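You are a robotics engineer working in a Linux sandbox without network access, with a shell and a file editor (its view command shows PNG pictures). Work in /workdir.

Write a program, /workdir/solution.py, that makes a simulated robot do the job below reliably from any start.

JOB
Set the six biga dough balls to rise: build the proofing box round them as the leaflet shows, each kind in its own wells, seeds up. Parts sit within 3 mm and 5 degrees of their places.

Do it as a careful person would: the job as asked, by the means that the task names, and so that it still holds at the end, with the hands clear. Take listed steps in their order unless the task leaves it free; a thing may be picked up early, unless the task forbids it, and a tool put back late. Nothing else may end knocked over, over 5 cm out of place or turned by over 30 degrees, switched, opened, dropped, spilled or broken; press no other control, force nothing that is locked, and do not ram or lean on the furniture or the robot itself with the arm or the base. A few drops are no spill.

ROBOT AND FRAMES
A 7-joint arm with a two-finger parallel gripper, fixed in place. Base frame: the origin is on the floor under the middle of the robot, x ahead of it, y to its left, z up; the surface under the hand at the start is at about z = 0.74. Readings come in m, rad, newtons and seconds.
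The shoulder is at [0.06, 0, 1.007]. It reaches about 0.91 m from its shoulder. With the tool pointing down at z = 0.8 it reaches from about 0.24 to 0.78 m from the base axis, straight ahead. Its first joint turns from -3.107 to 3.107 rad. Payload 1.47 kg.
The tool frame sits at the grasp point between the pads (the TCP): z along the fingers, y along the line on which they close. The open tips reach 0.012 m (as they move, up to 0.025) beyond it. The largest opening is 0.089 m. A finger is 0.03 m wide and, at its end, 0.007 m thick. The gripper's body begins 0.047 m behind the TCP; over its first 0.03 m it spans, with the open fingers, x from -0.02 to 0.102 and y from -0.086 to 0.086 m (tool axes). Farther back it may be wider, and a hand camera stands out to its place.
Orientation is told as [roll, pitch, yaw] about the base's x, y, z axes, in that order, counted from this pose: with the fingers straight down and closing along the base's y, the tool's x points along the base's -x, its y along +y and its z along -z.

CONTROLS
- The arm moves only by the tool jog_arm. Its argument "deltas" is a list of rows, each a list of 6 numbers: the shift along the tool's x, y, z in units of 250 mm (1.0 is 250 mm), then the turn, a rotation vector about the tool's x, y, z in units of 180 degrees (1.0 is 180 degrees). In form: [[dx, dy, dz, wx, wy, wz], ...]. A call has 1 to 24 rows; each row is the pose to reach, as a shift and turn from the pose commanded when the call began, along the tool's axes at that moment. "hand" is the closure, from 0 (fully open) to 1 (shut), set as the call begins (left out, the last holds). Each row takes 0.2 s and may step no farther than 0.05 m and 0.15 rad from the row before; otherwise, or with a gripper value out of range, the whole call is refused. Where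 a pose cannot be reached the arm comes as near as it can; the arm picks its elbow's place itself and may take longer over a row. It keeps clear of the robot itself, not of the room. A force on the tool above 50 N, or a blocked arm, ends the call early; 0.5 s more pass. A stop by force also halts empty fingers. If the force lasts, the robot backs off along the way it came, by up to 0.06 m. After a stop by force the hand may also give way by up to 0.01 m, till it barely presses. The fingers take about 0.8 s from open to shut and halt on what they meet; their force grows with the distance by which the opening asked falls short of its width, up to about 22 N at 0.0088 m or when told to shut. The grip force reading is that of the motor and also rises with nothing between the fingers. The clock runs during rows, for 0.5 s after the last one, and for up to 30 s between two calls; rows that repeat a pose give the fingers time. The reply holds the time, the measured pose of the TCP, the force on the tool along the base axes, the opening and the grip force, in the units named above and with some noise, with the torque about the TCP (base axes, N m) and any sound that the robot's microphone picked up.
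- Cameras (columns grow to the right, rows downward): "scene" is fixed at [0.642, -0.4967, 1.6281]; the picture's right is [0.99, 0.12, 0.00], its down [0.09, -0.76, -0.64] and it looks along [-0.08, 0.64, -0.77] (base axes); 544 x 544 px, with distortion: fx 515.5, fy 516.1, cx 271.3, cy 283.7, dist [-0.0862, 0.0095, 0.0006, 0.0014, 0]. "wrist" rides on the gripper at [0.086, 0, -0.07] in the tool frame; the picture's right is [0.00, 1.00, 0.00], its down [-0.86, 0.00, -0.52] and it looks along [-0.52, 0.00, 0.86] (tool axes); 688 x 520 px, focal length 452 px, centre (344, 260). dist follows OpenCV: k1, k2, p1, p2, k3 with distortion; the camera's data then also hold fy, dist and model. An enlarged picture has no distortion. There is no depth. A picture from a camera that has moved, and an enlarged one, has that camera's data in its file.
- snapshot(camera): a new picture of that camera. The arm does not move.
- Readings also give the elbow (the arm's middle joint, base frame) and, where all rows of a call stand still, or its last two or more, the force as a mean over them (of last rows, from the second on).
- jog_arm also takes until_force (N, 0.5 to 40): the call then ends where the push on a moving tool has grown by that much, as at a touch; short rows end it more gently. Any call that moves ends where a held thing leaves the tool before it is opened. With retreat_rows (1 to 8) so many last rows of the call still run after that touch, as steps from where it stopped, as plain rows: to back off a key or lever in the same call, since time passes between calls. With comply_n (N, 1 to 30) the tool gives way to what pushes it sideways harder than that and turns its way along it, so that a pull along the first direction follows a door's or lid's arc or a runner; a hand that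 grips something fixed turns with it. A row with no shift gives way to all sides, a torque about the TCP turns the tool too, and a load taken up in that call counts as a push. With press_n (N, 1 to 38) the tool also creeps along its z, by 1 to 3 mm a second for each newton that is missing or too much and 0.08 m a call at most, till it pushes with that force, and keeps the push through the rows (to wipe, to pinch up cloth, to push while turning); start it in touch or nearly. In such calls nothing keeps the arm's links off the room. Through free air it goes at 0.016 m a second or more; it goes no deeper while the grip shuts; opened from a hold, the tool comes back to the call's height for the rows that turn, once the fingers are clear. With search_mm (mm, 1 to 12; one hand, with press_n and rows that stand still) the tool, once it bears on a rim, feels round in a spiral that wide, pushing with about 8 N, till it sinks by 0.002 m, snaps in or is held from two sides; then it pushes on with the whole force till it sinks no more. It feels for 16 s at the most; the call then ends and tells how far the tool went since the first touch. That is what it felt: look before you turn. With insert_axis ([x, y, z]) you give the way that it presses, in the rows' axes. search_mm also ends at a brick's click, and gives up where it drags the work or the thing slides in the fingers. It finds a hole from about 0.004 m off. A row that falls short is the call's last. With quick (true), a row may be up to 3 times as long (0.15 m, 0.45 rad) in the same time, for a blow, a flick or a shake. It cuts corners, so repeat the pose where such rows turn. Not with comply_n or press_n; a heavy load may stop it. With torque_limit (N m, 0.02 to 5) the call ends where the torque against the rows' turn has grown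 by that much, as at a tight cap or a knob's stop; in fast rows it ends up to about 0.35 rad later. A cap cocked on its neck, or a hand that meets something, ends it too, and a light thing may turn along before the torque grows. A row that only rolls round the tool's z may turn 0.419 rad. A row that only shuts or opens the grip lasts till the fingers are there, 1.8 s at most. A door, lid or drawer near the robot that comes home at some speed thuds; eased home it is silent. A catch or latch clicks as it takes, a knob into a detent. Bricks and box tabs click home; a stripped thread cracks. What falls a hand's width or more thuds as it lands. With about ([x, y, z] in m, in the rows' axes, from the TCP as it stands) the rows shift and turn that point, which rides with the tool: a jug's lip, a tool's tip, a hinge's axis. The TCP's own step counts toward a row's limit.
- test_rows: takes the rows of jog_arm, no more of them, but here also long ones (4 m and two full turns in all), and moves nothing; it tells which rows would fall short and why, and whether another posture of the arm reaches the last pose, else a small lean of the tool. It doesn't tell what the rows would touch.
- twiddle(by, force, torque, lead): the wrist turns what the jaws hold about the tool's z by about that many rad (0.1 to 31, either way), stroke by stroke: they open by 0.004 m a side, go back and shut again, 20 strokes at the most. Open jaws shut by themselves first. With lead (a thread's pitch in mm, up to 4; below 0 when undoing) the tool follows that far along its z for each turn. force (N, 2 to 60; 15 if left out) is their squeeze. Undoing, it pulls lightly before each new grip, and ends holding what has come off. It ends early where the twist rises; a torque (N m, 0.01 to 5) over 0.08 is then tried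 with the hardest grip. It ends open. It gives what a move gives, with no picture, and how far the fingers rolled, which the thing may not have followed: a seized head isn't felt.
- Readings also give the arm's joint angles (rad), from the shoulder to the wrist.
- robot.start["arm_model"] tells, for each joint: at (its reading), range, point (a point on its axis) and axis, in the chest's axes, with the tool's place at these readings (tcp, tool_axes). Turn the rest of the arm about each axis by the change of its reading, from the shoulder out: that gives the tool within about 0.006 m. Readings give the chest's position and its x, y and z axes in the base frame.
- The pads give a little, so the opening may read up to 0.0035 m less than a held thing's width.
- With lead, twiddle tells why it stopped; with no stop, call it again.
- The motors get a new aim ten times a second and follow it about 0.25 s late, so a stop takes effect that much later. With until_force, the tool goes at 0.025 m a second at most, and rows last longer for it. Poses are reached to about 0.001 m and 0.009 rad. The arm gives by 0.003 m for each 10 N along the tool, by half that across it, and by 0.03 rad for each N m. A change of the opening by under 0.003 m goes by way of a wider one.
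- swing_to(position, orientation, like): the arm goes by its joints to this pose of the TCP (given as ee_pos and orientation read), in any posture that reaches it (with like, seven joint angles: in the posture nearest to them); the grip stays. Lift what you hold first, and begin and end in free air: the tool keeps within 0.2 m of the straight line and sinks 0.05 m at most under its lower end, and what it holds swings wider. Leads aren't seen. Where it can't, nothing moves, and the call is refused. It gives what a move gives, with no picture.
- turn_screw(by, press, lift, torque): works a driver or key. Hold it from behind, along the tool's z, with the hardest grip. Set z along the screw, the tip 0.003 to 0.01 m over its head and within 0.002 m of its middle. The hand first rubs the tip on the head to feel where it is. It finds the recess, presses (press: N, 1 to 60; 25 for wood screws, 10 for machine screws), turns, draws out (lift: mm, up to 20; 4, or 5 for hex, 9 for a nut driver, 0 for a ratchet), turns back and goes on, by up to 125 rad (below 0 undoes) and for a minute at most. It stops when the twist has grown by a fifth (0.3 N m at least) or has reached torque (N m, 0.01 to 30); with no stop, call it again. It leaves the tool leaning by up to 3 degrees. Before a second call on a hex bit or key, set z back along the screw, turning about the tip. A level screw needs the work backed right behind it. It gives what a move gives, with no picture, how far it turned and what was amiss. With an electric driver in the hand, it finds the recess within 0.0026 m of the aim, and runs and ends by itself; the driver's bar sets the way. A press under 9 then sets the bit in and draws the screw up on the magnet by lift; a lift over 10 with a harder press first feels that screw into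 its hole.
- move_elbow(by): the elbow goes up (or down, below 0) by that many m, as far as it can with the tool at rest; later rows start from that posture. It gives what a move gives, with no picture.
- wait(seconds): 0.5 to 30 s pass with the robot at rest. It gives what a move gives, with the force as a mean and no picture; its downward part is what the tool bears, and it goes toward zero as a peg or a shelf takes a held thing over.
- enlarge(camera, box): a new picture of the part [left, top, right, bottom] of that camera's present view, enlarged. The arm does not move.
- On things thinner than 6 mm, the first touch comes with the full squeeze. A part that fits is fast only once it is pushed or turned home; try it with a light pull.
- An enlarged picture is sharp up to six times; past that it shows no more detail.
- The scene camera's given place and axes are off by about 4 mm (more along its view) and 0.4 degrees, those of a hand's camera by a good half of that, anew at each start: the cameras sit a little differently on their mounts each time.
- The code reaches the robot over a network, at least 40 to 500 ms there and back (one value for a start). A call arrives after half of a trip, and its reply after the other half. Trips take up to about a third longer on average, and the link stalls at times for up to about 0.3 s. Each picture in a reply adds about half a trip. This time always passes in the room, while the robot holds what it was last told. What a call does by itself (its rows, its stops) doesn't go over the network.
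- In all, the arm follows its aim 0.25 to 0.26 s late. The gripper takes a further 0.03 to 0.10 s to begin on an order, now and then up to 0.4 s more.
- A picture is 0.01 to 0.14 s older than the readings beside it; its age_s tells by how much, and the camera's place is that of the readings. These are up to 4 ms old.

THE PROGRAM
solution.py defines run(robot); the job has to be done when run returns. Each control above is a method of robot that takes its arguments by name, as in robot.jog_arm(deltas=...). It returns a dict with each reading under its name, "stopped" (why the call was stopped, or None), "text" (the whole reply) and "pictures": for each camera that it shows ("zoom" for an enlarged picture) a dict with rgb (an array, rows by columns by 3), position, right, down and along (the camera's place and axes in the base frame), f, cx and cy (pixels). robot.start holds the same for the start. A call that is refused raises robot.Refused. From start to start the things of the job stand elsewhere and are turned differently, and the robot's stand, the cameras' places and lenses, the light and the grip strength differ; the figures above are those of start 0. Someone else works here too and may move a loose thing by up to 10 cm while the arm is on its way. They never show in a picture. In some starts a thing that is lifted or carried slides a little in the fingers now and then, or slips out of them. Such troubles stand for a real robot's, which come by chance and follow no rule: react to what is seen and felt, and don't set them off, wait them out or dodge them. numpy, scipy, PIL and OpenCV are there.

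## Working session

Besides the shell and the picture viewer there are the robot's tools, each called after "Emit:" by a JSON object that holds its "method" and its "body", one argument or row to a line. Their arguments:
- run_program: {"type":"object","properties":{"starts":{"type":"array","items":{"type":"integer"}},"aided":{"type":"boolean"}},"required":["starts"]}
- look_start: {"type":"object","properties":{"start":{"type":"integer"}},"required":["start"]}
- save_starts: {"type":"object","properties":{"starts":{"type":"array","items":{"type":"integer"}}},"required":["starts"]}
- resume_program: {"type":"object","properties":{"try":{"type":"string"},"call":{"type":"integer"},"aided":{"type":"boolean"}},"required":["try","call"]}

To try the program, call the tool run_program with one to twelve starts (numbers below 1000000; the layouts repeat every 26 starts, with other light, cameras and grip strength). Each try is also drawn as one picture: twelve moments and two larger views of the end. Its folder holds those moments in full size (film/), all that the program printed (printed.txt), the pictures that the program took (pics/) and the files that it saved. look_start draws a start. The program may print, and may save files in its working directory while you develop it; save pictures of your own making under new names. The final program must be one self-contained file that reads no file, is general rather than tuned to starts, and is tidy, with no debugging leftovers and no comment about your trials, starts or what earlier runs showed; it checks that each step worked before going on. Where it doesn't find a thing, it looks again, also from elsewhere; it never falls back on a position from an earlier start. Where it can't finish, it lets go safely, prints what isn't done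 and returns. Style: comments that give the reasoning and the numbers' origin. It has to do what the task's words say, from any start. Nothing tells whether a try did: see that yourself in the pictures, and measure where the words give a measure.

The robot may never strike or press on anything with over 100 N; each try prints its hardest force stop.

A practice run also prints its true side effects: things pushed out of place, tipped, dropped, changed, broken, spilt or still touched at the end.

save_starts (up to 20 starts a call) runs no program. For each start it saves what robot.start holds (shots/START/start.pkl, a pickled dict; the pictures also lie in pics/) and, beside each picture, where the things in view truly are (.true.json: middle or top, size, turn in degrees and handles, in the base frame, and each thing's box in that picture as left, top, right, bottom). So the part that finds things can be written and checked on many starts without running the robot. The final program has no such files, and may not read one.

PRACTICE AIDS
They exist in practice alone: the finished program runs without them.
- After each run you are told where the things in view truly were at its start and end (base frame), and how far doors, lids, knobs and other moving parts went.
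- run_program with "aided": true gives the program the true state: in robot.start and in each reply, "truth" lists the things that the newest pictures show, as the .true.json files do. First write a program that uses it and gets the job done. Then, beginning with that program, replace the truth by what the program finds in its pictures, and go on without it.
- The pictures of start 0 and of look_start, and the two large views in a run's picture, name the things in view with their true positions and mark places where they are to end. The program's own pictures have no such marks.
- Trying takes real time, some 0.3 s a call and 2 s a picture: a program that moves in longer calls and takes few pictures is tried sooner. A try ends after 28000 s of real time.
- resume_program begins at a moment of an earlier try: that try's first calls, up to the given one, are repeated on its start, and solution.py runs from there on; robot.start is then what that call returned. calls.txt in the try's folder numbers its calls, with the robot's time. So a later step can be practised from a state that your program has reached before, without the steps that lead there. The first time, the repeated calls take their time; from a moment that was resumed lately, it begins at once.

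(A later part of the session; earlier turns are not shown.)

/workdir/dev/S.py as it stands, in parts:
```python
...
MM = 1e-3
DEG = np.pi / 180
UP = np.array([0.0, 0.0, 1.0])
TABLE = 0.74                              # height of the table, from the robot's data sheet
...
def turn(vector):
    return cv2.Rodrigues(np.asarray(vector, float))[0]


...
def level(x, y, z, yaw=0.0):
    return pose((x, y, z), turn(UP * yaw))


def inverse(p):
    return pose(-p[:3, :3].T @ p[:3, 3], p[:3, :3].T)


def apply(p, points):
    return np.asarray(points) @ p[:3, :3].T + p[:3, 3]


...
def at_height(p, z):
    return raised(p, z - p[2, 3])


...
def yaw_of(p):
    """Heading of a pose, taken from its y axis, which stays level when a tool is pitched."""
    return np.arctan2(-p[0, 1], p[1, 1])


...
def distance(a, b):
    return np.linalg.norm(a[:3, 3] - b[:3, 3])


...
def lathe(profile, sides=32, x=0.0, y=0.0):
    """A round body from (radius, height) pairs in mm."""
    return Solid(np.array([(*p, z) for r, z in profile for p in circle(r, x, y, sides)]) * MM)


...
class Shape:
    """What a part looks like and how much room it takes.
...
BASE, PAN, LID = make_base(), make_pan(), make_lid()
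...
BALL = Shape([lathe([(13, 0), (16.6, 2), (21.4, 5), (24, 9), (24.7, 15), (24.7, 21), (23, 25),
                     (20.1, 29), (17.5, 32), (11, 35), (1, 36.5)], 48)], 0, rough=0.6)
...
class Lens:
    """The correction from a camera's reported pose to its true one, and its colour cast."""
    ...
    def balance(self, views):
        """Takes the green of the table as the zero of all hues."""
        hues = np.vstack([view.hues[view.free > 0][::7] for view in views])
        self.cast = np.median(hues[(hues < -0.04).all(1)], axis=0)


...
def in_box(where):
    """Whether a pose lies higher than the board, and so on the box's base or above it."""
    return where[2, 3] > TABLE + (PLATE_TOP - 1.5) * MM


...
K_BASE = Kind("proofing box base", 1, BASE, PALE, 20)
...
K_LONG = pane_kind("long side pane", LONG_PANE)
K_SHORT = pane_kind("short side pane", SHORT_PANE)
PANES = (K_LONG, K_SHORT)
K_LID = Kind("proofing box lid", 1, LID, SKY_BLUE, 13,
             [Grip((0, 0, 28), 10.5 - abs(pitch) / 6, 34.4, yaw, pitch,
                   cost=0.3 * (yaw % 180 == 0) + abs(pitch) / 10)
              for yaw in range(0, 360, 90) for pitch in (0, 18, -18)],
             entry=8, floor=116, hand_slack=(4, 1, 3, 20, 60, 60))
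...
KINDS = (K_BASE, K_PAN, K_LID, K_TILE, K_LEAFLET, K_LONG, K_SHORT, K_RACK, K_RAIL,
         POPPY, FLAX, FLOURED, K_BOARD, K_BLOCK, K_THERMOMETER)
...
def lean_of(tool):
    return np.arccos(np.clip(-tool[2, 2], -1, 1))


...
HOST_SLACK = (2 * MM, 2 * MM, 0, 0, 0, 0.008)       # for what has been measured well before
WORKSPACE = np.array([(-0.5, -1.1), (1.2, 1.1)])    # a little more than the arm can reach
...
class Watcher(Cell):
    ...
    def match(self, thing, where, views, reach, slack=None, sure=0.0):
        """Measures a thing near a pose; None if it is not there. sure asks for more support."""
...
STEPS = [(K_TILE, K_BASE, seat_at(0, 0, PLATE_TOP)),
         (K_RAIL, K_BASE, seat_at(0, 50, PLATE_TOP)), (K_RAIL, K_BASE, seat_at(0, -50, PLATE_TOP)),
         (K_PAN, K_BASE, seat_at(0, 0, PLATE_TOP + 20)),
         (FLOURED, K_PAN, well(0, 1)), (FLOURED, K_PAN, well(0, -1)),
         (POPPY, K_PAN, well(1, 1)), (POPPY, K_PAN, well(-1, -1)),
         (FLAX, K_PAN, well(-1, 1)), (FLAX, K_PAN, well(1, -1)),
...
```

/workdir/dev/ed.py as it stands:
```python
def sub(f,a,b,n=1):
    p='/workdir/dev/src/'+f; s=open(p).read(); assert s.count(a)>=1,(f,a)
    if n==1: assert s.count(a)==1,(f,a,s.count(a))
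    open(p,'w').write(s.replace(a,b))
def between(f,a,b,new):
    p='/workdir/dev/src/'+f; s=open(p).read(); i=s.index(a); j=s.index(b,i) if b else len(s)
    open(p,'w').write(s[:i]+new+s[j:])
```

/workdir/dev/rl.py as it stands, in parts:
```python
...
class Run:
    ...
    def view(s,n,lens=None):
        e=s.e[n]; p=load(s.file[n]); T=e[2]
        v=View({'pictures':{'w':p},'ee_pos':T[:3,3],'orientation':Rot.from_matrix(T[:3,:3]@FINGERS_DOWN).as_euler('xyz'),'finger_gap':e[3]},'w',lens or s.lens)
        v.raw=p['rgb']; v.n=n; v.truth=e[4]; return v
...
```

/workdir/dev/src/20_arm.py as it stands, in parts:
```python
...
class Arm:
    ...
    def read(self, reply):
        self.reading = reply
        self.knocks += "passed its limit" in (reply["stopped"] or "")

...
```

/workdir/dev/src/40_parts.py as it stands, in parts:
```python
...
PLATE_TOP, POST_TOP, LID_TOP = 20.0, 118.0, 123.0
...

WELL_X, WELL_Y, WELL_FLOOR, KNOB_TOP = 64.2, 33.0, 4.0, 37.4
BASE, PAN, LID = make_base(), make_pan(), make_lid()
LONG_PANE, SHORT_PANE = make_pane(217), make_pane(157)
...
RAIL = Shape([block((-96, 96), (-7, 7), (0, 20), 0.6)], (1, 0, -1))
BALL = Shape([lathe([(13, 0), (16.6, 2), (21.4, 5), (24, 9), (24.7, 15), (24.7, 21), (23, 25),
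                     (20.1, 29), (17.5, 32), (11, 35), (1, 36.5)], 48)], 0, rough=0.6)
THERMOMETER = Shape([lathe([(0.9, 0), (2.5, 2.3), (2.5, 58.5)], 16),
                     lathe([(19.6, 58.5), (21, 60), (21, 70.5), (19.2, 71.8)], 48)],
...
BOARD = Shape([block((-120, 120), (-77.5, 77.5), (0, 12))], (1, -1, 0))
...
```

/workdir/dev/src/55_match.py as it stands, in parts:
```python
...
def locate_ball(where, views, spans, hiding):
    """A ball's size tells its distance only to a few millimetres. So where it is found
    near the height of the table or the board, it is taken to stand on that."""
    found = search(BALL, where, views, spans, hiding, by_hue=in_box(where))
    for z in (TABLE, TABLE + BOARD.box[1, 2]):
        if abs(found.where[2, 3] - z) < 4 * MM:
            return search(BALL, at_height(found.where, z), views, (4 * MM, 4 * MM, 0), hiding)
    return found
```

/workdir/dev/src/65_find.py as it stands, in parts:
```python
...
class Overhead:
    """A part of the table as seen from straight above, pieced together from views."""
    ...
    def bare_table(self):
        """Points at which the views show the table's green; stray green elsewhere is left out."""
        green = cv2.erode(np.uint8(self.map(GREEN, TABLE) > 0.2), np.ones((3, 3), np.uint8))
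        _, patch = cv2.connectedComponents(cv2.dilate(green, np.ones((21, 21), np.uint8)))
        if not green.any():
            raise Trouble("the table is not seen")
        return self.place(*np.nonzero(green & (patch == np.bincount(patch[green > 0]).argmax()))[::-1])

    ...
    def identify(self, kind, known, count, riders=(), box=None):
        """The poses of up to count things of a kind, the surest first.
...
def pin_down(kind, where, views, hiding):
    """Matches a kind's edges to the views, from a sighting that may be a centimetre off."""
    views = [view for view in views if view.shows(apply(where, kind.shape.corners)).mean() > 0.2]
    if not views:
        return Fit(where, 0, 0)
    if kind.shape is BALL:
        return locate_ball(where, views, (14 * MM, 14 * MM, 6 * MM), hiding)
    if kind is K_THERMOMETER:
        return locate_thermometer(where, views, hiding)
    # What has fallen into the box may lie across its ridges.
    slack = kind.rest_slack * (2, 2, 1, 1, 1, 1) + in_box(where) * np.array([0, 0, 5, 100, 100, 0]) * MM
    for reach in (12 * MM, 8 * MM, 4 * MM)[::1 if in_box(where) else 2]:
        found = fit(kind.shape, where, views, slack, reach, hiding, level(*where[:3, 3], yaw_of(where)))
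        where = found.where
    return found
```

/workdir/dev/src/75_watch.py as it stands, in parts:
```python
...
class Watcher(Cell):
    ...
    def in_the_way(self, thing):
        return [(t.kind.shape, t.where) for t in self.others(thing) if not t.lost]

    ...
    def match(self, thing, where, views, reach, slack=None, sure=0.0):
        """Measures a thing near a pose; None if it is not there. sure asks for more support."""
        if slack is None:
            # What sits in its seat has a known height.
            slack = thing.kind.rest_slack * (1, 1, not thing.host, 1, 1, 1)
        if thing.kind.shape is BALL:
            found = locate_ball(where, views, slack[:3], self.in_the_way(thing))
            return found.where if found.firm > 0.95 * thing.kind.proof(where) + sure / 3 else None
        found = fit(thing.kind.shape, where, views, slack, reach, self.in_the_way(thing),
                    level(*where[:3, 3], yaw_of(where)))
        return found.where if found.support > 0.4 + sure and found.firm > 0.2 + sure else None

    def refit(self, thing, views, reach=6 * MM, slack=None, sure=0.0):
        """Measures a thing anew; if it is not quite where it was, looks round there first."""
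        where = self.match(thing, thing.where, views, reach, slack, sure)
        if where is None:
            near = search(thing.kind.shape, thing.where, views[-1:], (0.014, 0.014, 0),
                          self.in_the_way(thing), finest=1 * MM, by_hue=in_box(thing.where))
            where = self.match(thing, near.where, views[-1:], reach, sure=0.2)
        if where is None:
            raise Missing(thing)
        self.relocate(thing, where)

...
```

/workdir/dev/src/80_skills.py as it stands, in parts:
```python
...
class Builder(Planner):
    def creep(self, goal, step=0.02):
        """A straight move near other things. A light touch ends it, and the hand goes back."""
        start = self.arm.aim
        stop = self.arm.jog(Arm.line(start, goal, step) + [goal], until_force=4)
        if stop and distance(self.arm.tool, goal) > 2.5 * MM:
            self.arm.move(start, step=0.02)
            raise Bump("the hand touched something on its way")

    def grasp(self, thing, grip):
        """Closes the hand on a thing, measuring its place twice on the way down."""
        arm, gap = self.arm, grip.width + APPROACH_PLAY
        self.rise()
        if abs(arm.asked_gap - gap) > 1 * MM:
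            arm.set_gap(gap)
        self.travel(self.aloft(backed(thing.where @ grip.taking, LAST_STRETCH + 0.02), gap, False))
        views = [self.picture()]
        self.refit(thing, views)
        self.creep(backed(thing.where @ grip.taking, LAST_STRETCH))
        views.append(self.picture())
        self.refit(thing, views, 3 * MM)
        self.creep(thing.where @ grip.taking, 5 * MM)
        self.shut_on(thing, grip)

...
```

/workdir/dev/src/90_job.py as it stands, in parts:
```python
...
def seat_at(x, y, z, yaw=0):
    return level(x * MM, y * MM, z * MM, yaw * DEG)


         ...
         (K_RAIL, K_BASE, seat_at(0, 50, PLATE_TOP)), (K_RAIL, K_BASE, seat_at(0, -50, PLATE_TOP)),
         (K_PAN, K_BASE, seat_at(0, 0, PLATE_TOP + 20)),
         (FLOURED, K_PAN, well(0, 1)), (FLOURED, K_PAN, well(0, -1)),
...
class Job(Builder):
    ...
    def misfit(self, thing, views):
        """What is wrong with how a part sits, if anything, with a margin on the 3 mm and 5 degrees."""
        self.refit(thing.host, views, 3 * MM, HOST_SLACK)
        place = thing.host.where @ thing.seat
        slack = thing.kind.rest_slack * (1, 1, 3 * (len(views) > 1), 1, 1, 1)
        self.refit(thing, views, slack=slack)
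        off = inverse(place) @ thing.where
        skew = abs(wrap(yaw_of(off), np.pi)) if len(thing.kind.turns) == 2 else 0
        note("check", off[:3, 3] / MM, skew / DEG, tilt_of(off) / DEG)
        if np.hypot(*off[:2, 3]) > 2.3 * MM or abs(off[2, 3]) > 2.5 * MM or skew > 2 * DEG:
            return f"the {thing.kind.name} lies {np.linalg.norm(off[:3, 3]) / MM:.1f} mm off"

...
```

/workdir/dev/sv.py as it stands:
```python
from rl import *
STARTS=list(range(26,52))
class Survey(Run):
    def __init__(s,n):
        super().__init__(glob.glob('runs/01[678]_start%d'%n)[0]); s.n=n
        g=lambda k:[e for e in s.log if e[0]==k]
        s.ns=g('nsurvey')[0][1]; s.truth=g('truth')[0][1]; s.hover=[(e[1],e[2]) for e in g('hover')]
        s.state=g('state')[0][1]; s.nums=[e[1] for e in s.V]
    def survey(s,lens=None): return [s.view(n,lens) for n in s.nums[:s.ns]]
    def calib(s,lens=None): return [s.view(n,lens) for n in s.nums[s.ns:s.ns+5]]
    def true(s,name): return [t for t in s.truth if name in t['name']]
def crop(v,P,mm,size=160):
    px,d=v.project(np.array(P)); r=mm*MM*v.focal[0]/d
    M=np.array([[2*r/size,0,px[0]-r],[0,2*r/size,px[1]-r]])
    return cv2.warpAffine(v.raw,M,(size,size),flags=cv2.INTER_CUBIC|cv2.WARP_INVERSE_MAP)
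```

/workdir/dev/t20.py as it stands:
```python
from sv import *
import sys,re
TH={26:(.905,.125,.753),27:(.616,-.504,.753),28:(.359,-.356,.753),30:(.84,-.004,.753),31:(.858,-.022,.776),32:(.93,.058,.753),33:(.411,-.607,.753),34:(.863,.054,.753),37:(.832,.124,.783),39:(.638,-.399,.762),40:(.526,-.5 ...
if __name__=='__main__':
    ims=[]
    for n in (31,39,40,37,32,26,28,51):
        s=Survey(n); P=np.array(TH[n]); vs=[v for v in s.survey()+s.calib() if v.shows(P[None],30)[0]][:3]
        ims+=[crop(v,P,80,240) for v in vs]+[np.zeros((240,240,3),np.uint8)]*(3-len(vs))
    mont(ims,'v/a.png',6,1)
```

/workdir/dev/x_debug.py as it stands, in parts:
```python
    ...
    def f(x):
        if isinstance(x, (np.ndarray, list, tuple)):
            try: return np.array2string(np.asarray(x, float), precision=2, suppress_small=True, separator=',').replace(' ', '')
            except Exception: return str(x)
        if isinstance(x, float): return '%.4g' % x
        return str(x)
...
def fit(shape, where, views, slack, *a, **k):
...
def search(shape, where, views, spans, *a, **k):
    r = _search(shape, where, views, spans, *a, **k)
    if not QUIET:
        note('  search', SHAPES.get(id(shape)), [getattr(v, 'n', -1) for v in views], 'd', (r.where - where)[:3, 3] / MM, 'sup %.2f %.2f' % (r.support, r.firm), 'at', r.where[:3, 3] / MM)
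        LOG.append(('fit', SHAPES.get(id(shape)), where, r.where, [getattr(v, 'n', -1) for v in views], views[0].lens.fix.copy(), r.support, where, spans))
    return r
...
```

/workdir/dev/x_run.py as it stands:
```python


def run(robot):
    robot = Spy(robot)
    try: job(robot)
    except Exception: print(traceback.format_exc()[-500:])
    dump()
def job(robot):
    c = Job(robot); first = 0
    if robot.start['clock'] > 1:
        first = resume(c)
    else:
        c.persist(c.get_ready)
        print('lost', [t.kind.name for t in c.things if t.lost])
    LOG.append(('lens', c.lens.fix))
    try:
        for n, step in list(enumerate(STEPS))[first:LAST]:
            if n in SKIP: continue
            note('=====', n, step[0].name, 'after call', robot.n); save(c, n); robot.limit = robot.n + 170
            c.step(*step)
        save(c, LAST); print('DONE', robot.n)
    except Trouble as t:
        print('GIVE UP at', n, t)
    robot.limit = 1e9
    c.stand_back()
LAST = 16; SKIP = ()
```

```bash
cd /workdir; grep -n "FOUND.*pane\|cand.*side pane" runs/027_start62/log.txt | cut -c1-120; grep -n "fit LONG_PANE" runs/027_start62/log.txt | head -14 | sed -E 's/\[[0-9.,]{14,}\] d/[..] d/' | cut -c1-150; python3 dev/rl.py 027_start62 2 1.0 345 347
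```

```text
74:   cand long side pane 0.49312708 0.6305 [659.34,292.4,749.77]
75:   cand long side pane 0.3922893 0.4503 [639.42,325.94,750.17]
76:   cand long side pane 0.2900412 0.3493 [546.98,282.15,747.73]
77:   cand long side pane 0.30772245 0.2383 [653.37,196.88,748.61]
78:FOUND long side pane [659.34,292.4,749.77] 86.82 1.217
79:FOUND long side pane [639.42,325.94,750.17] 87 9.465
88:   cand short side pane 0.36635858 0.664 [538.38,297.71,746.65]
89:   cand short side pane 0.37405717 0.5596 [577.81,295.55,749.21]
90:   cand short side pane 0.23728873 0.2806 [535.82,222.3,746.63]
91:   cand short side pane 0.23331621 0.2271 [577.65,229.13,749.16]
92:FOUND short side pane [538.38,297.71,746.65] 87.19 2.514
93:FOUND short side pane [577.81,295.55,749.21] 86.87 2.368
103:FOUND pane stand [600.96,294.48,742.63] 87.65 0.03563
66:  fit LONG_PANE [..] d [-3.75,4.38,1.48] [19.39,-2.2,-32.64] sup 0.64 0.35 at [659.53,292.35,749.48] 86.82
67:  fit LONG_PANE [..] d [0.03,0.2,0.29] [1.46,-2.03,-0.02] sup 0.63 0.35 at [659.34,292.4,749.77] 86.82
68:  fit LONG_PANE [..] d [2.65,-13.27,1.73] [-142.23,0.25,-27.8] sup 0.44 0.30 at [637.32,326.35,749.73] 87.09
69:  fit LONG_PANE [..] d [-0.31,-2.12,0.44] [-22.97,0.4,-1.68] sup 0.45 0.24 at [639.42,325.94,750.17] 87.00
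70:  fit LONG_PANE [..] d [0.77,2.03,0.62] [25.63,0.44,41.26] sup 0.24 0.07 at [654.05,196.96,748.62] 86.83
71:  fit LONG_PANE [..] d [-0.12,0.67,-0.] [7.36,-0.26,0.64] sup 0.24 0.08 at [653.37,196.88,748.61] 86.87
72:  fit LONG_PANE [..] d [-5.35,-5.31,-0.62] [-30.95,0.18,44.45] sup 0.35 0.01 at [544.77,282.17,747.38] 87.02
73:  fit LONG_PANE [..] d [0.1,-2.21,0.36] [-24.41,0.02,-0.7] sup 0.35 0.01 at [546.98,282.15,747.73] 86.98
403:  fit LONG_PANE [..] d [0.3,-0.9,-1.5] [-2.34,0.93,2.12] sup 0.69 0.88 at [660.25,292.65,748.27] 86.94
404:  fit LONG_PANE [..] d [-0.01,-0.01,-0.09] [0.06,0.55,-0.01] sup 0.69 0.88 at [660.26,292.63,748.18] 86.94
405:  fit LONG_PANE [..] d [0.69,-2.02,-0.45] [-17.46,-0.51,-1.14] sup 0.38 0.06 at [641.47,326.52,749.71] 86.93
406:  fit LONG_PANE [..] d [-0.09,-0.13,-0.01] [-1.33,-0.35,0.32] sup 0.38 0.05 at [641.6,326.42,749.7] 86.94
920:  fit LONG_PANE [318.] d [-0.65,0.15,-0.52] [4.77,0.86,-0.32] sup 0.95 0.87 at [660.08,291.99,747.66] 86.92
923:  fit LONG_PANE [318.,320.] d [-0.08,-0.1,0.05] [-4.28,0.83,-2.73] sup 0.74 0.88 at [660.17,291.91,747.71] 86.77
```

View /workdir/v/a.png

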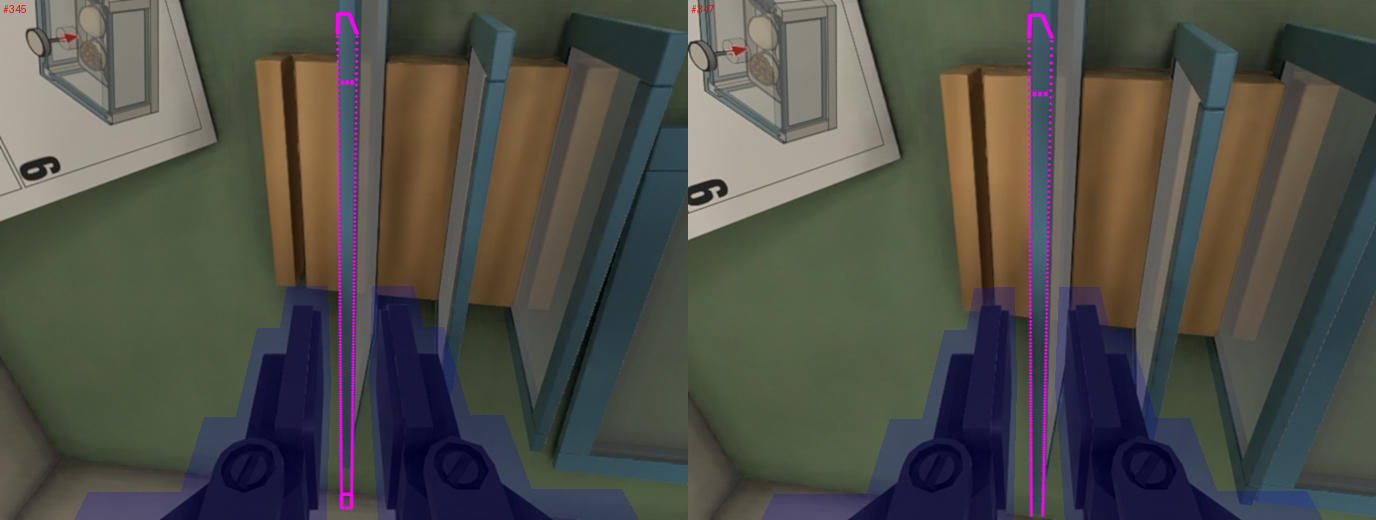

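```bash
cd /workdir; cat dev/t23.py; cat dev/t32.py; cat dev/par.sh; ls runs | tr '\n' ' '
```

```text
from sv import *
from t20 import TH
import sys,time
KS=[K_BASE,K_PAN,K_LID,K_TILE,K_LEAFLET,K_LONG,K_SHORT,K_RAIL,POPPY,FLAX,FLOURED,K_BOARD,K_BLOCK,K_THERMOMETER]
C=[]; S.note=lambda *a:C.append(a)
for n in [int(a) for a in sys.argv[1:]]:
    s=Survey(n); L=s.lens; vs=s.survey(L); L.balance(vs); o=Overhead(vs,Overhead(vs,np.array([(-.3,-1),(1.1,1)])).bare_table()); t0=time.time(); out=[]; known=[]; res=[]
    for k in KS:
        T=[np.array(t['centre']) for t in s.true(k.name)] or ([np.array(TH[n])] if k is K_THERMOMETER and n in TH else [])
        C.clear(); ws=o.identify(k,[x for x in known if not(k is K_THERMOMETER and x[0] is BLOCK)],k.count)
        err=[min([np.linalg.norm(c-apply(w,k.shape.middle)) for c in T]+[9])/MM for w in ws]
        known+=[(k.shape,w) for w in ws]; res+=[(k.name,w) for w in ws]
        sc=[c[2]+2*c[3] for c in C]+[0,0]
        if len(ws)<k.count or (T and max(err)>4.5) or sc[k.count-1]-sc[k.count]<.25 or k is K_THERMOMETER:
            out.append(k.name[:9]+' e%s '%np.round(err)+' '.join('%d/%d'%(100*c[2],100*c[3]) for c in C[:k.count+1]))
    print(n,'%.0fs'%(time.time()-t0),' | '.join(out),flush=True)
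    pickle.dump(res,open('/tmp/det%d.pkl'%n,'wb'))
from rl import *
import sys
def zoom(r,n,P,mm=25,size=420,parts=None):
    v=r.view(n); px,d=v.project(np.array(P)); rad=mm*MM*v.focal[0]/d; k=size/(2*rad)
    M=np.array([[1/k,0,px[0]-rad],[0,1/k,px[1]-rad]])
    I=cv2.warpAffine(v.raw,M,(size,size),flags=cv2.INTER_CUBIC|cv2.WARP_INVERSE_MAP)
    for (sh,w),col in zip(parts if parts is not None else r.fitsof(n),[(255,0,255),(255,255,0),(0,255,255),(255,0,0)]):
        rows=visible_edges(v,sh,w,[],most=5000); q=(v.project(apply(w,rows[:,0]))[0]-(px-rad))*k
        for a in q: cv2.circle(I,tuple(int(x) for x in a.round()),1,col,-1)
    return I
if __name__=='__main__':
    r=Run('020_start26'); ims=[]
    for n in (35,38,r.V[-1][1]):
        w=[w for s,w in r.fitsof(n) if s is LONG_PANE][0]; v=r.view(n)
        s=np.sign((v.eye-w[:3,3])@w[:3,0]+.03*((v.tool[:3,0])@w[:3,0]))
        s=np.sign(v.tool[:3,0]@w[:3,0])
        ims+= [zoom(r,n,apply(w,(s*.108,0,.098))),zoom(r,n,apply(w,(-s*.108,0,.0)))]
    mont(ims[::2]+ims[1::2],'v/a.png',3,1)
#!/bin/bash
# par.sh script : runs it on all survey starts, in two halves
export OMP_NUM_THREADS=1 OPENBLAS_NUM_THREADS=1
python3 $1 $(seq 26 38) > /tmp/a.txt 2>&1 & python3 $1 $(seq 39 51) > /tmp/b.txt 2>&1; wait; cat /tmp/a.txt /tmp/b.txt
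003_start0 004_start0 005_start0 006_start0 007_start0 007_start11 007_start14 008_start0 008_start11 008_start22 009_start11 009_start22 010_start0 011_start0 012_start0 013_start0 014_start0 015_start0 016_start26 016_start27 016_start28 016_start29 016_start30 016_start31 016_start32 016_start33 016_start34 017_start35 017_start36 017_start37 017_start38 017_start39 017_start40 017_start41 017_start42 017_start43 018_start44 018_start45 018_start46 018_start47 018_start48 018_start49 018_start50 018_start51 019_start34 019_start51 020_start26 020_start49 021_start49 022_start26 022_start44 023_start26 023_start33 023_start44 023_start49 024_start52 024_start53 024_start54 024_start56 024_start58 024_start60 025_start52 025_start53 025_start54 025_start56 025_start58 025_start60 026_start53 026_start55 026_start57 026_start59 027_start61 027_start62 027_start63 027_start64 
```

```bash
cd /workdir/dev; cat > /tmp/e1.py <<'EOF'
from ed import *
sub('65_find.py','''    # What has fallen into the box may lie across its ridges.
    slack = kind.rest_slack * (2, 2, 1, 1, 1, 1) + in_box(where) * np.array([0, 0, 5, 100, 100, 0]) * MM
''','''    # What has fallen into the box may lie across its ridges.
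    slack = kind.rest_slack * (2, 2, 1, 0, 0, 1) + in_box(where) * np.array([0, 0, 5, 100, 100, 0]) * MM
    if kind in PANES:
        # Among its neighbours, a pane's tint hardly tells where it ends.
        where = level(*where[:3, 3], yaw_of(where))
        where = fit(kind.shape, where, views, slack * (0, 1, 0, 0, 0, 1), 10 * MM, hiding, where).where
        where = search(kind.shape, where, views, (0.04, 0.004, 0), hiding, where[:3, :3], 2 * MM).where
''')
sub('65_find.py','''    for reach in (12 * MM, 8 * MM, 4 * MM)[::1 if in_box(where) else 2]:
''','''    for reach in np.array((12, 8, 4) if in_box(where) else (5, 3) if kind in PANES else (12, 4)) * MM:
''')
EOF
PYTHONPATH=. python3 /tmp/e1.py; cd ..; python3 dev/build.py dev/x_debug.py dev/x_run.py; cat dev/sv.py | head -30; cat > dev/t62.py <<'EOF'
from sv import *
from rl import Run
import sys,time
C=[]; S.note=lambda *a:C.append(a); S.QUIET=True
def data(a):
    if a.isdigit():
        s=Survey(int(a)); L=s.lens; vs=s.survey(L); T=lambda name:s.true(name)
    else:
        r=Run(a); L=Lens(); c=[e[1]['call'] for e in r.log if e[0]=='state'][0]; ns=[n for n in sorted(r.e) if n<=c]
        vs=[r.view(n,L) for n in ns[:-5]]; al={(t['name'],tuple(np.round(t['centre'],2))):t for n in ns for t in r.e[n][4] or []}
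        T=lambda name:[t for t in al.values() if name in t['name']]
    L.balance(vs); return vs,T
if __name__=='__main__':
  for a in sys.argv[1:]:
    vs,T=data(a); o=Overhead(vs,Overhead(vs,WORKSPACE).bare_table()); known=[]; out=[]
    for k in [K_BASE,K_LID,K_LONG,K_SHORT]:
        C.clear(); ws=o.identify(k,known,k.count); known+=[(k.shape,w) for w in ws]
        if k in PANES:
            t=[np.array(x['centre']) for x in T(k.name)]
            for w in ws:
                e=min([apply(inverse(w),c)-k.shape.middle for c in t]+[np.ones(3)],key=np.linalg.norm)/MM; out.append('(%.0f %.0f)'%tuple(e[:2]))
            out.append(' '.join('%d'%(100*c[3]) for c in C if 'cand' in c[0])+' |')
    print(a,*out,flush=True)
EOF
export OMP_NUM_THREADS=1 OPENBLAS_NUM_THREADS=1; (python3 dev/t62.py $(seq 26 44) > /tmp/a.txt 2>&1 & python3 dev/t62.py $(seq 45 51) $(cd runs; ls -d 02[567]*) > /tmp/b.txt 2>&1; wait); cat /tmp/a.txt /tmp/b.txt
```

```text
from rl import *
STARTS=list(range(26,52))
class Survey(Run):
    def __init__(s,n):
        super().__init__(glob.glob('runs/01[678]_start%d'%n)[0]); s.n=n
        g=lambda k:[e for e in s.log if e[0]==k]
        s.ns=g('nsurvey')[0][1]; s.truth=g('truth')[0][1]; s.hover=[(e[1],e[2]) for e in g('hover')]
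        s.state=g('state')[0][1]; s.nums=[e[1] for e in s.V]
    def survey(s,lens=None): return [s.view(n,lens) for n in s.nums[:s.ns]]
    def calib(s,lens=None): return [s.view(n,lens) for n in s.nums[s.ns:s.ns+5]]
    def true(s,name): return [t for t in s.truth if name in t['name']]
def crop(v,P,mm,size=160):
    px,d=v.project(np.array(P)); r=mm*MM*v.focal[0]/d
    M=np.array([[2*r/size,0,px[0]-r],[0,2*r/size,px[1]-r]])
    return cv2.warpAffine(v.raw,M,(size,size),flags=cv2.INTER_CUBIC|cv2.WARP_INVERSE_MAP)
26 (1 1) (1 1) 75 57 37 30 | (1 1) (1 0) 63 62 17 9 |
27 (-0 0) (-0 1) 74 67 29 22 | (-1 0) (0 -0) 65 61 16 16 |
28 (-1 0) (-2 1) 74 67 55 16 | (-1 0) (-1 0) 66 68 23 3 |
29 (-1 2) (-1 2) 87 83 51 48 | (-1 1) (-2 1) 72 68 31 28 |
30 (-1 0) (-1 0) 76 75 60 59 | (-1 -0) (-1 0) 74 74 2 2 |
31 (-0 1) (-0 2) 69 62 37 40 | (0 2) (-0 1) 73 60 22 16 |
32 (0 1) (1 1) 81 77 51 24 | (1 1) (0 1) 74 69 3 2 |
33 (-1 1) (-1 1) 79 77 50 17 | (-0 1) (-1 2) 64 61 15 12 |
34 27 11 8 5 | 17 8 4 4 |
35 (-0 2) (-0 2) 83 66 55 38 | (-1 2) (-1 2) 75 66 32 14 |
36 (0 1) (0 1) 79 74 63 57 | (-0 1) (-0 1) 71 69 36 23 |
37 (-1 -0) (-1 0) 77 75 55 35 | (-1 0) (-1 -0) 75 66 15 14 |
38 (-2 1) (-1 1) 67 72 57 27 | (-1 2) (-1 1) 71 67 16 6 |
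39 (-1 2) (-1 2) 82 81 60 34 | (-0 2) (0 1) 81 75 32 31 |
40 (-0 0) (-0 0) 73 73 54 54 | (-1 0) (-1 1) 76 70 28 2 |
41 (-2 1) (-1 1) 72 72 51 41 | (-1 1) (-2 1) 73 72 31 23 |
42 (-2 0) (-2 0) 79 70 50 34 | (-1 1) (-1 0) 72 61 26 8 |
43 (1 1) (0 1) 75 81 34 32 | (1 2) (1 1) 76 74 5 0 |
44 (-1 -0) (-1 0) 71 77 60 57 | (-1 1) (-0 1) 73 74 37 7 |
45 (-0 1) (0 0) 79 82 48 18 | (0 1) (-0 1) 72 69 1 0 |
46 (1 1) (1 1) 75 78 62 56 | (1 1) (1 1) 73 65 33 28 |
47 (0 2) (1 2) 83 69 59 30 | (1 1) (0 2) 76 73 31 32 |
48 (-2 1) (-2 1) 73 67 50 33 | (-1 1) (-1 1) 70 66 32 26 |
49 (-1 0) (-1 1) 84 76 63 35 | (-1 0) (-0 0) 81 76 33 13 |
50 (-0 1) (-0 1) 77 72 39 21 | (-0 1) (0 1) 75 72 29 2 |
51 18 17 11 7 | 23 11 2 4 |
025_start52 (1000 1000) (1000 1000) 74 68 49 23 | (1000 1000) (1000 1000) 69 65 30 26 |
025_start53 (1000 1000) (1000 1000) 55 59 42 19 | (1000 1000) (1000 1000) 57 54 14 2 |
025_start54 (1000 1000) (1000 1000) 61 59 31 22 | (1000 1000) (1000 1000) 57 53 25 21 |
025_start56 (1000 1000) (1000 1000) 67 67 44 32 | (1000 1000) (1000 1000) 59 57 16 6 |
025_start58 (1000 1000) (1000 1000) 72 68 52 34 | (1000 1000) (1000 1000) 72 62 32 3 |
025_start60 (1000 1000) (1000 1000) 75 70 46 27 | (1000 1000) (1000 1000) 70 63 39 38 |
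026_start53 (2 -0) (2 -0) 56 56 40 19 | (1 1) (1 0) 57 50 13 5 |
026_start55 (0 -1) (1 -0) 73 66 44 25 | (0 -1) (0 -1) 66 63 25 25 |
026_start57 (1 -2) (1 -3) 64 59 38 20 | (1 -3) (1 -4) 56 57 15 18 |
026_start59 (2 0) (2 0) 66 64 38 23 | (1 0) (2 -1) 63 63 17 14 |
027_start61 (0 2) (0 2) 84 86 59 56 | (-0 2) (-0 2) 75 74 25 1 |
027_start62 (-1 0) (-2 1) 57 55 55 18 | (-1 1) (-1 1) 60 59 30 5 |
027_start63 (-7 0) (-3 -1) 58 56 52 34 | (-3 -1) (-4 -1) 63 61 14 6 |
027_start64 (3 -3) (1 -3) 57 55 47 42 | (3 -3) (3 -3) 59 59 28 9 |
```

```bash
cd /workdir; cat > dev/t63.py <<'EOF'
from rl import *
import sys
S.QUIET=True
out={}
for d in sorted(sum([glob.glob('runs/'+a+'*') for a in sys.argv[1:]],[])):
    r=Run(d); done=set()
    cal=[e for e in r.fits if e[1]=='BASE' and len(e[4])>9][-1][3]
    states=[e[1] for e in r.log if e[0]=='state']; names={k.name:k for k in KINDS}
    for e in r.fits:
        if e[1]!='BASE' or len(e[4])!=1 or e[4][0] in done or e[4][0] not in r.e: continue
        n=e[4][0]; done.add(n); v=r.view(n)
        st=[s for s in states if s['call']<n]
        if distance(e[2],cal)>.006 or not st: continue
        kind=STEPS[min(st[-1]['n'],15)][0]
        hid=[(names[k].shape,w) for k,w,h,si,l in st[-1]['things'] if h>=0]
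        own=[f for f in r.fits if f[4]==[n] and getattr(S,f[1] or 'BASE') is kind.shape]
        if own: hid+=[(kind.shape,max(own,key=lambda f:f[6])[3])]
        fr=level(*cal[:3,3],yaw_of(cal))
        fs=[S.fit(BASE,cal,[v],HOST_SLACK,x*MM,hid,fr) for x in (1.5,5)]
        os=[(inverse(cal)@f.where)[:2,3]/MM for f in fs]
        if max(np.hypot(*o) for o in os)>1.3 or fs[0].support<.6: print(d[-2:],n,kind.name[:10],*['%s %.2f %.2f |'%(o,f.support,f.firm) for o,f in zip(os,fs)])
        out.setdefault(d[-2:],[]).append(np.r_[os[0],os[1]])
for k,a in out.items(): a=np.array(a); print(k,len(a),a.mean(0),a.std(0))
EOF
python3 dev/t63.py 026 027 023
```

```text
26 116 short side [0.02 0.33] 0.58 0.46 | [0.02 0.33] 0.58 0.46 |
33 146 proofing b [-0.07  0.19] 0.52 0.49 | [-0.07  0.2 ] 0.51 0.47 |
44 103 long side  [-0.85 -1.39] 0.88 0.85 | [-0.84 -1.39] 0.88 0.85 |
49 139 short side [ 0.36 -0.47] 0.53 0.31 | [ 0.36 -0.47] 0.53 0.31 |
55 401 long side  [-0.06  0.23] 0.71 0.45 | [2.73 0.87] 0.67 0.63 |
55 426 short side [-0.19 -0.33] 0.88 1.00 | [ 0.02 -3.09] 0.77 0.88 |
55 494 proofing b [ 0.2  -1.37] 0.84 0.84 | [ 0.44 -3.95] 0.78 0.25 |
55 504 proofing b [ 0.56 -1.82] 0.12 0.19 | [0.77 1.45] 0.08 0.13 |
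59 681 short side [0.74 0.69] 0.83 0.44 | [-0.97  2.78] 0.83 0.86 |
59 705 short side [-0.3  0.3] 1.00 1.00 | [-0.4   2.81] 0.90 0.88 |
59 732 proofing b [-0.38  0.08] 0.94 0.79 | [-1.54  2.89] 0.78 0.30 |
59 742 proofing b [-1.24  0.11] 0.11 0.18 | [ 3.44 -1.33] 0.36 0.10 |
61 360 short side [-0.25 -0.35] 0.83 0.90 | [-0.16 -2.83] 0.82 0.88 |
61 410 proofing b [-0.26 -0.32] 0.87 0.82 | [ 0.23 -3.05] 0.83 0.25 |
61 441 proofing b [ 0.91 -0.26] 0.14 0.13 | [-2.25 -2.62] 0.27 0.19 |
62 358 long side  [0.34 0.53] 0.90 0.85 | [2.89 0.51] 0.77 0.65 |
62 404 long side  [0.32 0.32] 0.91 0.85 | [2.53 0.29] 0.79 0.65 |
64 126 roll pan [1.99 0.23] 0.89 0.88 | [1.99 0.23] 0.89 0.88 |
64 388 short side [-0.68  0.38] 0.77 0.71 | [-0.76  1.09] 0.95 0.94 |
64 401 short side [-0.26 -1.3 ] 0.86 0.89 | [ 0.12 -3.55] 0.87 0.88 |
64 438 proofing b [-0.1  -1.23] 0.13 0.21 | [0.13 2.66] 0.10 0.17 |
26 10 [-0.1  -0.03 -0.11 -0.06] [0.3  0.37 0.32 0.37]
33 12 [-0.06  0.   -0.06  0.03] [0.26 0.22 0.26 0.22]
44 6 [-0.38 -0.83 -0.39 -0.84] [0.42 0.59 0.43 0.58]
49 10 [-0.14  0.08 -0.13  0.08] [0.27 0.33 0.27 0.33]
53 8 [-0.43  0.11 -0.43  0.1 ] [0.12 0.29 0.12 0.29]
55 18 [ 0.01 -0.07  0.21 -0.15] [0.37 0.62 0.73 1.28]
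57 8 [-0.11  0.12 -0.1   0.12] [0.35 0.23 0.35 0.23]
59 22 [-0.16  0.04 -0.08  0.31] [0.41 0.35 0.88 1.08]
61 18 [ 0.01 -0.18 -0.14 -0.6 ] [0.41 0.27 0.62 1.03]
62 13 [0.02 0.16 0.39 0.16] [0.41 0.26 1.07 0.25]
63 8 [ 0.04 -0.13  0.04 -0.14] [0.21 0.27 0.21 0.27]
64 18 [-0.23 -0.18 -0.24 -0.05] [0.62 0.53 0.65 1.13]
```

```bash
cd /workdir; cat > dev/t64.py <<'EOF'
import glob,re,collections,numpy as np
D=collections.defaultdict(list)
for f in sorted(glob.glob('runs/02[3-9]*/log.txt')+glob.glob('runs/03*/log.txt')):
    L=open(f).read().split('\n')
    for i,l in enumerate(L):
        m=re.match(r'  fit (\w+) \[([0-9.,]+)\].* sup ([0-9.]+) ([0-9.]+)',l)
        if m and m[2].count(',')==1 and m[1] not in('BASE',) and i+2<len(L) and 'until_force' in L[i+1] and "'hand'" in L[i+2]:
            D[m[1]].append((float(m[3]),float(m[4]),f[5:-8][-10:]))
for k,a in D.items():
    s=np.array([x[:2] for x in a]); print(k,len(a),'sup',np.percentile(s[:,0],[0,10,50]),'firm',np.percentile(s[:,1],[0,10,50]),sorted(a,key=lambda x:x[1])[:3])
EOF
python3 dev/t64.py; cat > dev/t65.py <<'EOF'
from rl import *
import sys
# ball estimates just before the grasp, errors in the tool's level frame
A=[]
for d in sorted(sum([glob.glob('runs/'+a+'*') for a in sys.argv[1:]],[])):
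    r=Run(d); F={}
    for e in r.fits:
        if e[1]=='BALL' and len(e[4])==2 and r.e[e[4][0]][3]<.065: F[e[4][-1]]=e
    for n,e in F.items():
        b=apply(e[3],BALL.middle); tool=r.e[n][2]; R=turn(UP*yaw_of(tool))
        t=min([t for t in r.e[n][4] if 'ball' in t['name']],key=lambda t:np.linalg.norm(t['centre']-b))
        err=R.T@(b-t['centre'])/MM; print(d[-2:],n,t['name'][:5],'z %.0f'%(t['centre'][2]/MM),'tilt',t['tilt'],'lean %.0f'%(lean_of(tool)/DEG),'yaw %4.0f'%(yaw_of(tool)/DEG),err,'%.2f'%e[6])
        if t['centre'][2]<.78: A.append(err)
print(np.mean(A,0),np.std(A,0))
EOF
python3 dev/t65.py 027
```

```text
LONG_PANE 18 sup [0.36  0.607 0.97 ] firm [0.24  0.379 0.975] [(0.36, 0.24, '23_start49'), (0.6, 0.26, '23_start49'), (0.61, 0.43, '27_start62')]
SHORT_PANE 21 sup [0.41 0.79 0.96] firm [0.3  0.84 0.96] [(0.41, 0.3, '23_start49'), (0.89, 0.7, '23_start33'), (0.96, 0.84, '27_start61')]
LID 10 sup [0.42  0.564 0.915] firm [0.4   0.418 0.855] [(0.59, 0.4, '27_start61'), (0.42, 0.42, '23_start33'), (0.9, 0.75, '27_start64')]
THERMOMETER 15 sup [0.4   0.666 0.73 ] firm [0.26  0.504 0.58 ] [(0.4, 0.26, '23_start33'), (0.65, 0.48, '26_start59'), (0.69, 0.54, '26_start55')]
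TILE 21 sup [0.95 0.98 1.  ] firm [0.99 0.99 1.  ] [(1.0, 0.99, '24_start58'), (0.98, 0.99, '25_start56'), (0.99, 0.99, '25_start58')]
RAIL 39 sup [0.95 0.97 0.99] firm [0.78  0.902 1.   ] [(0.96, 0.78, '24_start56'), (0.95, 0.79, '25_start56'), (0.97, 0.81, '27_start61')]
PAN 18 sup [0.83  0.847 0.91 ] firm [0.64  0.747 0.865] [(0.84, 0.64, '26_start59'), (0.86, 0.74, '26_start53'), (0.86, 0.75, '25_start58')]
61 124 flour z 758 tilt 0 lean 0 yaw   15 [-1.23 -0.7   0.25] 0.81
61 152 flour z 770 tilt 0 lean 0 yaw   15 [-1.23 -0.7   0.25] 0.68
61 177 poppy z 770 tilt 0 lean 0 yaw   30 [-1.37 -0.36  0.25] 0.82
61 200 poppy z 758 tilt 0 lean 12 yaw  135 [-0.71 -0.    0.25] 0.82
61 223 flax  z 763 tilt 24 lean 0 yaw  135 [0.71 0.7  2.75] 0.86
61 253 flax  z 758 tilt 0 lean 0 yaw   15 [-1.09 -0.23  0.25] 0.89
61 276 flax  z 770 tilt 0 lean 0 yaw   30 [-0.93 -0.62  0.25] 0.84
62 132 flour z 758 tilt 0 lean 0 yaw   90 [0.   1.   0.25] 0.83
62 158 flour z 758 tilt 0 lean 0 yaw   -0 [-1.    1.    0.25] 0.84
62 182 poppy z 758 tilt 0 lean 0 yaw    0 [-1.    1.    0.25] 0.81
62 205 poppy z 770 tilt 0 lean 0 yaw    0 [-1.    0.5   0.25] 0.77
62 230 flax  z 770 tilt 0 lean 0 yaw   -0 [-0.    1.    0.25] 0.82
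62 244 flax  z 770 tilt 0 lean 0 yaw   -0 [-0.5   1.    0.25] 0.81
62 271 flax  z 802 tilt 0 lean 11 yaw  140 [ 1.17 -0.57 -0.21] 0.79
62 294 flax  z 770 tilt 0 lean 0 yaw    0 [-1.    0.5   0.25] 0.76
63 132 flour z 770 tilt 0 lean 0 yaw   28 [-0.47 -0.88  0.25] 0.70
63 157 flour z 758 tilt 0 lean 0 yaw   -0 [-1.5  -1.    0.25] 0.79
63 180 poppy z 760 tilt 8 lean 0 yaw  120 [-0.   -0.   -1.75] 0.76
63 209 poppy z 802 tilt 0 lean 0 yaw  136 [ 2.59  1.08 -3.42] 0.33
63 239 poppy z 802 tilt 0 lean 11 yaw  136 [ 2.11 -1.42 -3.42] 0.30
63 273 poppy z 802 tilt 0 lean 11 yaw  136 [ 2.54 -1.25 -3.71] 0.29
63 302 poppy z 802 tilt 0 lean 11 yaw  136 [ 2.7  -2.14 -3.71] 0.30
63 328 poppy z 802 tilt 0 lean 11 yaw  136 [ 2.33 -0.68 -3.71] 0.29
64 131 flour z 758 tilt 0 lean 0 yaw   15 [-1.58 -0.09  0.25] 0.77
64 154 flour z 770 tilt 0 lean 0 yaw  118 [-0.86  1.58  0.25] 0.76
64 178 poppy z 758 tilt 0 lean 24 yaw  135 [-0.    1.41  0.25] 0.79
64 202 poppy z 758 tilt 0 lean 0 yaw  120 [-0.87  0.5   0.25] 0.76
64 230 poppy z 802 tilt 0 lean 11 yaw   92 [ 3.02  1.33 -1.85] 0.29
64 241 poppy z 802 tilt 0 lean 11 yaw  137 [ 1.25  1.25 -2.07] 0.38
64 263 flax  z 770 tilt 0 lean 0 yaw   15 [-0.84  0.74  0.25] 0.82
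64 288 flax  z 770 tilt 0 lean 0 yaw   30 [-0.25 -0.43  0.25] 0.80
[-0.73  0.26  0.27] [0.56 0.76 0.67]
```

```bash
cd /workdir; cat > dev/t66.py <<'EOF'
from rl import *
import sys
S.QUIET=True
P0=[(13, 0), (16.6, 2), (21.4, 5), (24, 9), (24.7, 15), (24.7, 21), (23, 25),(20.1, 29), (17.5, 32), (11, 35), (1, 36.5)]
def variant(P):
    B=Shape([lathe(P,48)],0,rough=.6); return B
V={'now':P0,'top-1':[(r,z-1.*max(z-15,0)/17) for r,z in P0],'top-2':[(r,z-2.*max(z-15,0)/17) for r,z in P0],
   'low-1.5':[(r,max(z-1.5*(z<16),0)) for r,z in P0],'all-1.3':[(r,z-1.3) for r,z in P0],'r-.5':[(r-.5,z) for r,z in P0],'r+.5':[(r+.5,z) for r,z in P0]}
D=[]
for d in sorted(sum([glob.glob('runs/'+a+'*') for a in sys.argv[1:]],[])):
    r=Run(d); F={}
    for e in r.fits:
        if e[1]=='BALL' and len(e[4])==2 and r.e[e[4][0]][3]<.065: F[e[4][-1]]=e
    for n,e in F.items():
        b=apply(e[3],BALL.middle); tool=r.e[n][2]
        t=min([t for t in r.e[n][4] if 'ball' in t['name']],key=lambda t:np.linalg.norm(t['centre']-b))
        if t['tilt']<2 and t['centre'][2]<.78: D.append(([r.view(k) for k in e[4]],at_height(e[3],t['centre'][2]-.018),t,turn(UP*yaw_of(tool))))
for name,P in V.items():
    B=variant(P); S.BALL=B; A=[]
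    for vs,w,t,R in D:
        f=S.search(B,w,vs,(3*MM,3*MM,0),finest=.25*MM); A.append([*(R.T@(f.where[:3,3]-t['centre']))[:2]/MM,f.support*100,['flo','pop','fla'].index(t['name'][:3])])
    A=np.array(A); print(name,len(A),A[:,:3].mean(0),A[:,:2].std(0),[A[A[:,3]==k][:,[0,2]].mean(0) for k in range(3)])
EOF
python3 dev/t66.py 026 027
```

```text
now 44 [-0.7   0.12 80.03] [0.51 0.57] [array([-0.86, 78.53]), array([-0.78, 78.52]), array([-0.43, 83.26])]
top-1 44 [-0.46  0.13 80.23] [0.47 0.6 ] [array([-0.59, 78.84]), array([-0.58, 78.56]), array([-0.19, 83.5 ])]
top-2 44 [-0.24  0.14 79.79] [0.48 0.6 ] [array([-0.35, 78.43]), array([-0.33, 77.79]), array([-0.03, 83.34])]
low-1.5 44 [-0.42  0.12 79.59] [0.48 0.59] [array([-0.56, 77.91]), array([-0.53, 78.17]), array([-0.15, 82.94])]
all-1.3 44 [-0.02  0.14 80.07] [0.48 0.58] [array([-0.11, 78.86]), array([-0.15, 78.3 ]), array([ 0.21, 83.24])]
r-.5 44 [-0.79  0.13 79.78] [0.53 0.55] [array([-0.88, 78.54]), array([-0.89, 77.72]), array([-0.59, 83.26])]
r+.5 44 [-0.65  0.17 77.4 ] [0.56 0.56] [array([-0.92, 75.05]), array([-0.72, 76.47]), array([-0.26, 81.01])]
```

```bash
cd /workdir/dev; cat > /tmp/e1.py <<'EOF'
from ed import *
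between('40_parts.py','BALL = Shape(','THERMOMETER = Shape(','''BALL = Shape([lathe([(15, 0), (21.4, 3.7), (24, 7.7), (24.7, 13.7), (24.7, 19.7), (23, 23.7),
                     (20.1, 27.7), (17.5, 30.7), (11, 33.8), (1, 35.5)], 48)], 0, rough=0.6)
''')
sub('40_parts.py','''WELL_X, WELL_Y, WELL_FLOOR, KNOB_TOP = 64.2, 33.0, 4.0, 37.4
''','''WELL_X, WELL_Y, WELL_FLOOR, PAN_LEVEL, KNOB_TOP = 64.2, 33.0, 4.0, 40.0, 37.4
''')
sub('90_job.py','seat_at(0, 0, PLATE_TOP + 20)','seat_at(0, 0, PAN_LEVEL)')
sub('55_match.py','''    near the height of the table or the board, it is taken to stand on that."""
    found = search(BALL, where, views, spans, hiding, by_hue=in_box(where))
    for z in (TABLE, TABLE + BOARD.box[1, 2]):
        if abs(found.where[2, 3] - z) < 4 * MM:
            return search(BALL, at_height(found.where, z), views, (4 * MM, 4 * MM, 0), hiding)
''','''    near the height of the table, the board or a well's floor, it is taken to stand on that."""
    found = search(BALL, where, views, spans, hiding, by_hue=in_box(where))
    for z in TABLE + np.array([0, BOARD.box[1, 2], (PAN_LEVEL + WELL_FLOOR) * MM]):
        if spans[2] and abs(found.where[2, 3] - z) < 4 * MM:
            return search(BALL, at_height(found.where, z), views, (4 * MM, 4 * MM, 0), hiding,
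                          by_hue=in_box(where))
''')
sub('90_job.py','''        slack = thing.kind.rest_slack * (1, 1, 3 * (len(views) > 1), 1, 1, 1)
''','''        # A height needs two views. A ball that is over its well's middle lies on its floor.
        rise = 3 if len(views) > 1 and thing.kind.shape is not BALL else 0
        slack = thing.kind.rest_slack * (1, 1, rise, 1, 1, 1)
''')
sub('75_watch.py','''        found = fit(thing.kind.shape, where, views, slack, reach, self.in_the_way(thing),
                    level(*where[:3, 3], yaw_of(where)))
''','''        # Seen from above, the base's upper and lower edges lie only 3 mm apart, so a match
        # right where the thing should be is preferred to one that is about as good.
        near, far = (fit(thing.kind.shape, where, views, slack, r, self.in_the_way(thing),
                         level(*where[:3, 3], yaw_of(where))) for r in (1.5 * MM, reach))
        found = near if thing.kind is K_BASE and near.support > far.support - 0.08 else far
''')
sub('75_watch.py','''        # Seen from above, the base's upper and lower edges lie only 3 mm apart, so a match
        # right where the thing should be is preferred to one that is about as good.
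        near, far = (fit(thing.kind.shape, where, views, slack, r, self.in_the_way(thing),
                         level(*where[:3, 3], yaw_of(where))) for r in (1.5 * MM, reach))
        found = near if thing.kind is K_BASE and near.support > far.support - 0.08 else far
''','''        # Seen from above, the base's upper and lower edges lie only 3 mm apart, so a match
        # right where it should be is preferred to one that is about as good.
        fits = [fit(thing.kind.shape, where, views, slack, r, self.in_the_way(thing),
                    level(*where[:3, 3], yaw_of(where)))
                for r in [1.5 * MM] * (thing.kind is K_BASE) + [reach]]
        found = fits[0] if fits[0].support > fits[-1].support - 0.08 else fits[-1]
''')
sub('80_skills.py','''        self.refit(thing, views, 3 * MM)
        self.creep(thing.where @ grip.taking, 5 * MM)
''','''        # A pane matches fairly well anywhere along its length, so more is asked of it.
        self.refit(thing, views, 3 * MM, sure=0.3 * (thing.kind in PANES))
        self.creep(thing.where @ grip.taking, 5 * MM)
''')
sub('75_watch.py','''            where = self.match(thing, near.where, views[-1:], reach, sure=0.2)
''','''            where = self.match(thing, near.where, views[-1:], reach, sure=max(sure, 0.2))
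''')
EOF
PYTHONPATH=. python3 /tmp/e1.py; cd ..; python3 dev/build.py dev/x_debug.py dev/x_run.py; python3 -c "import solution"
```

```text
(no output)
```

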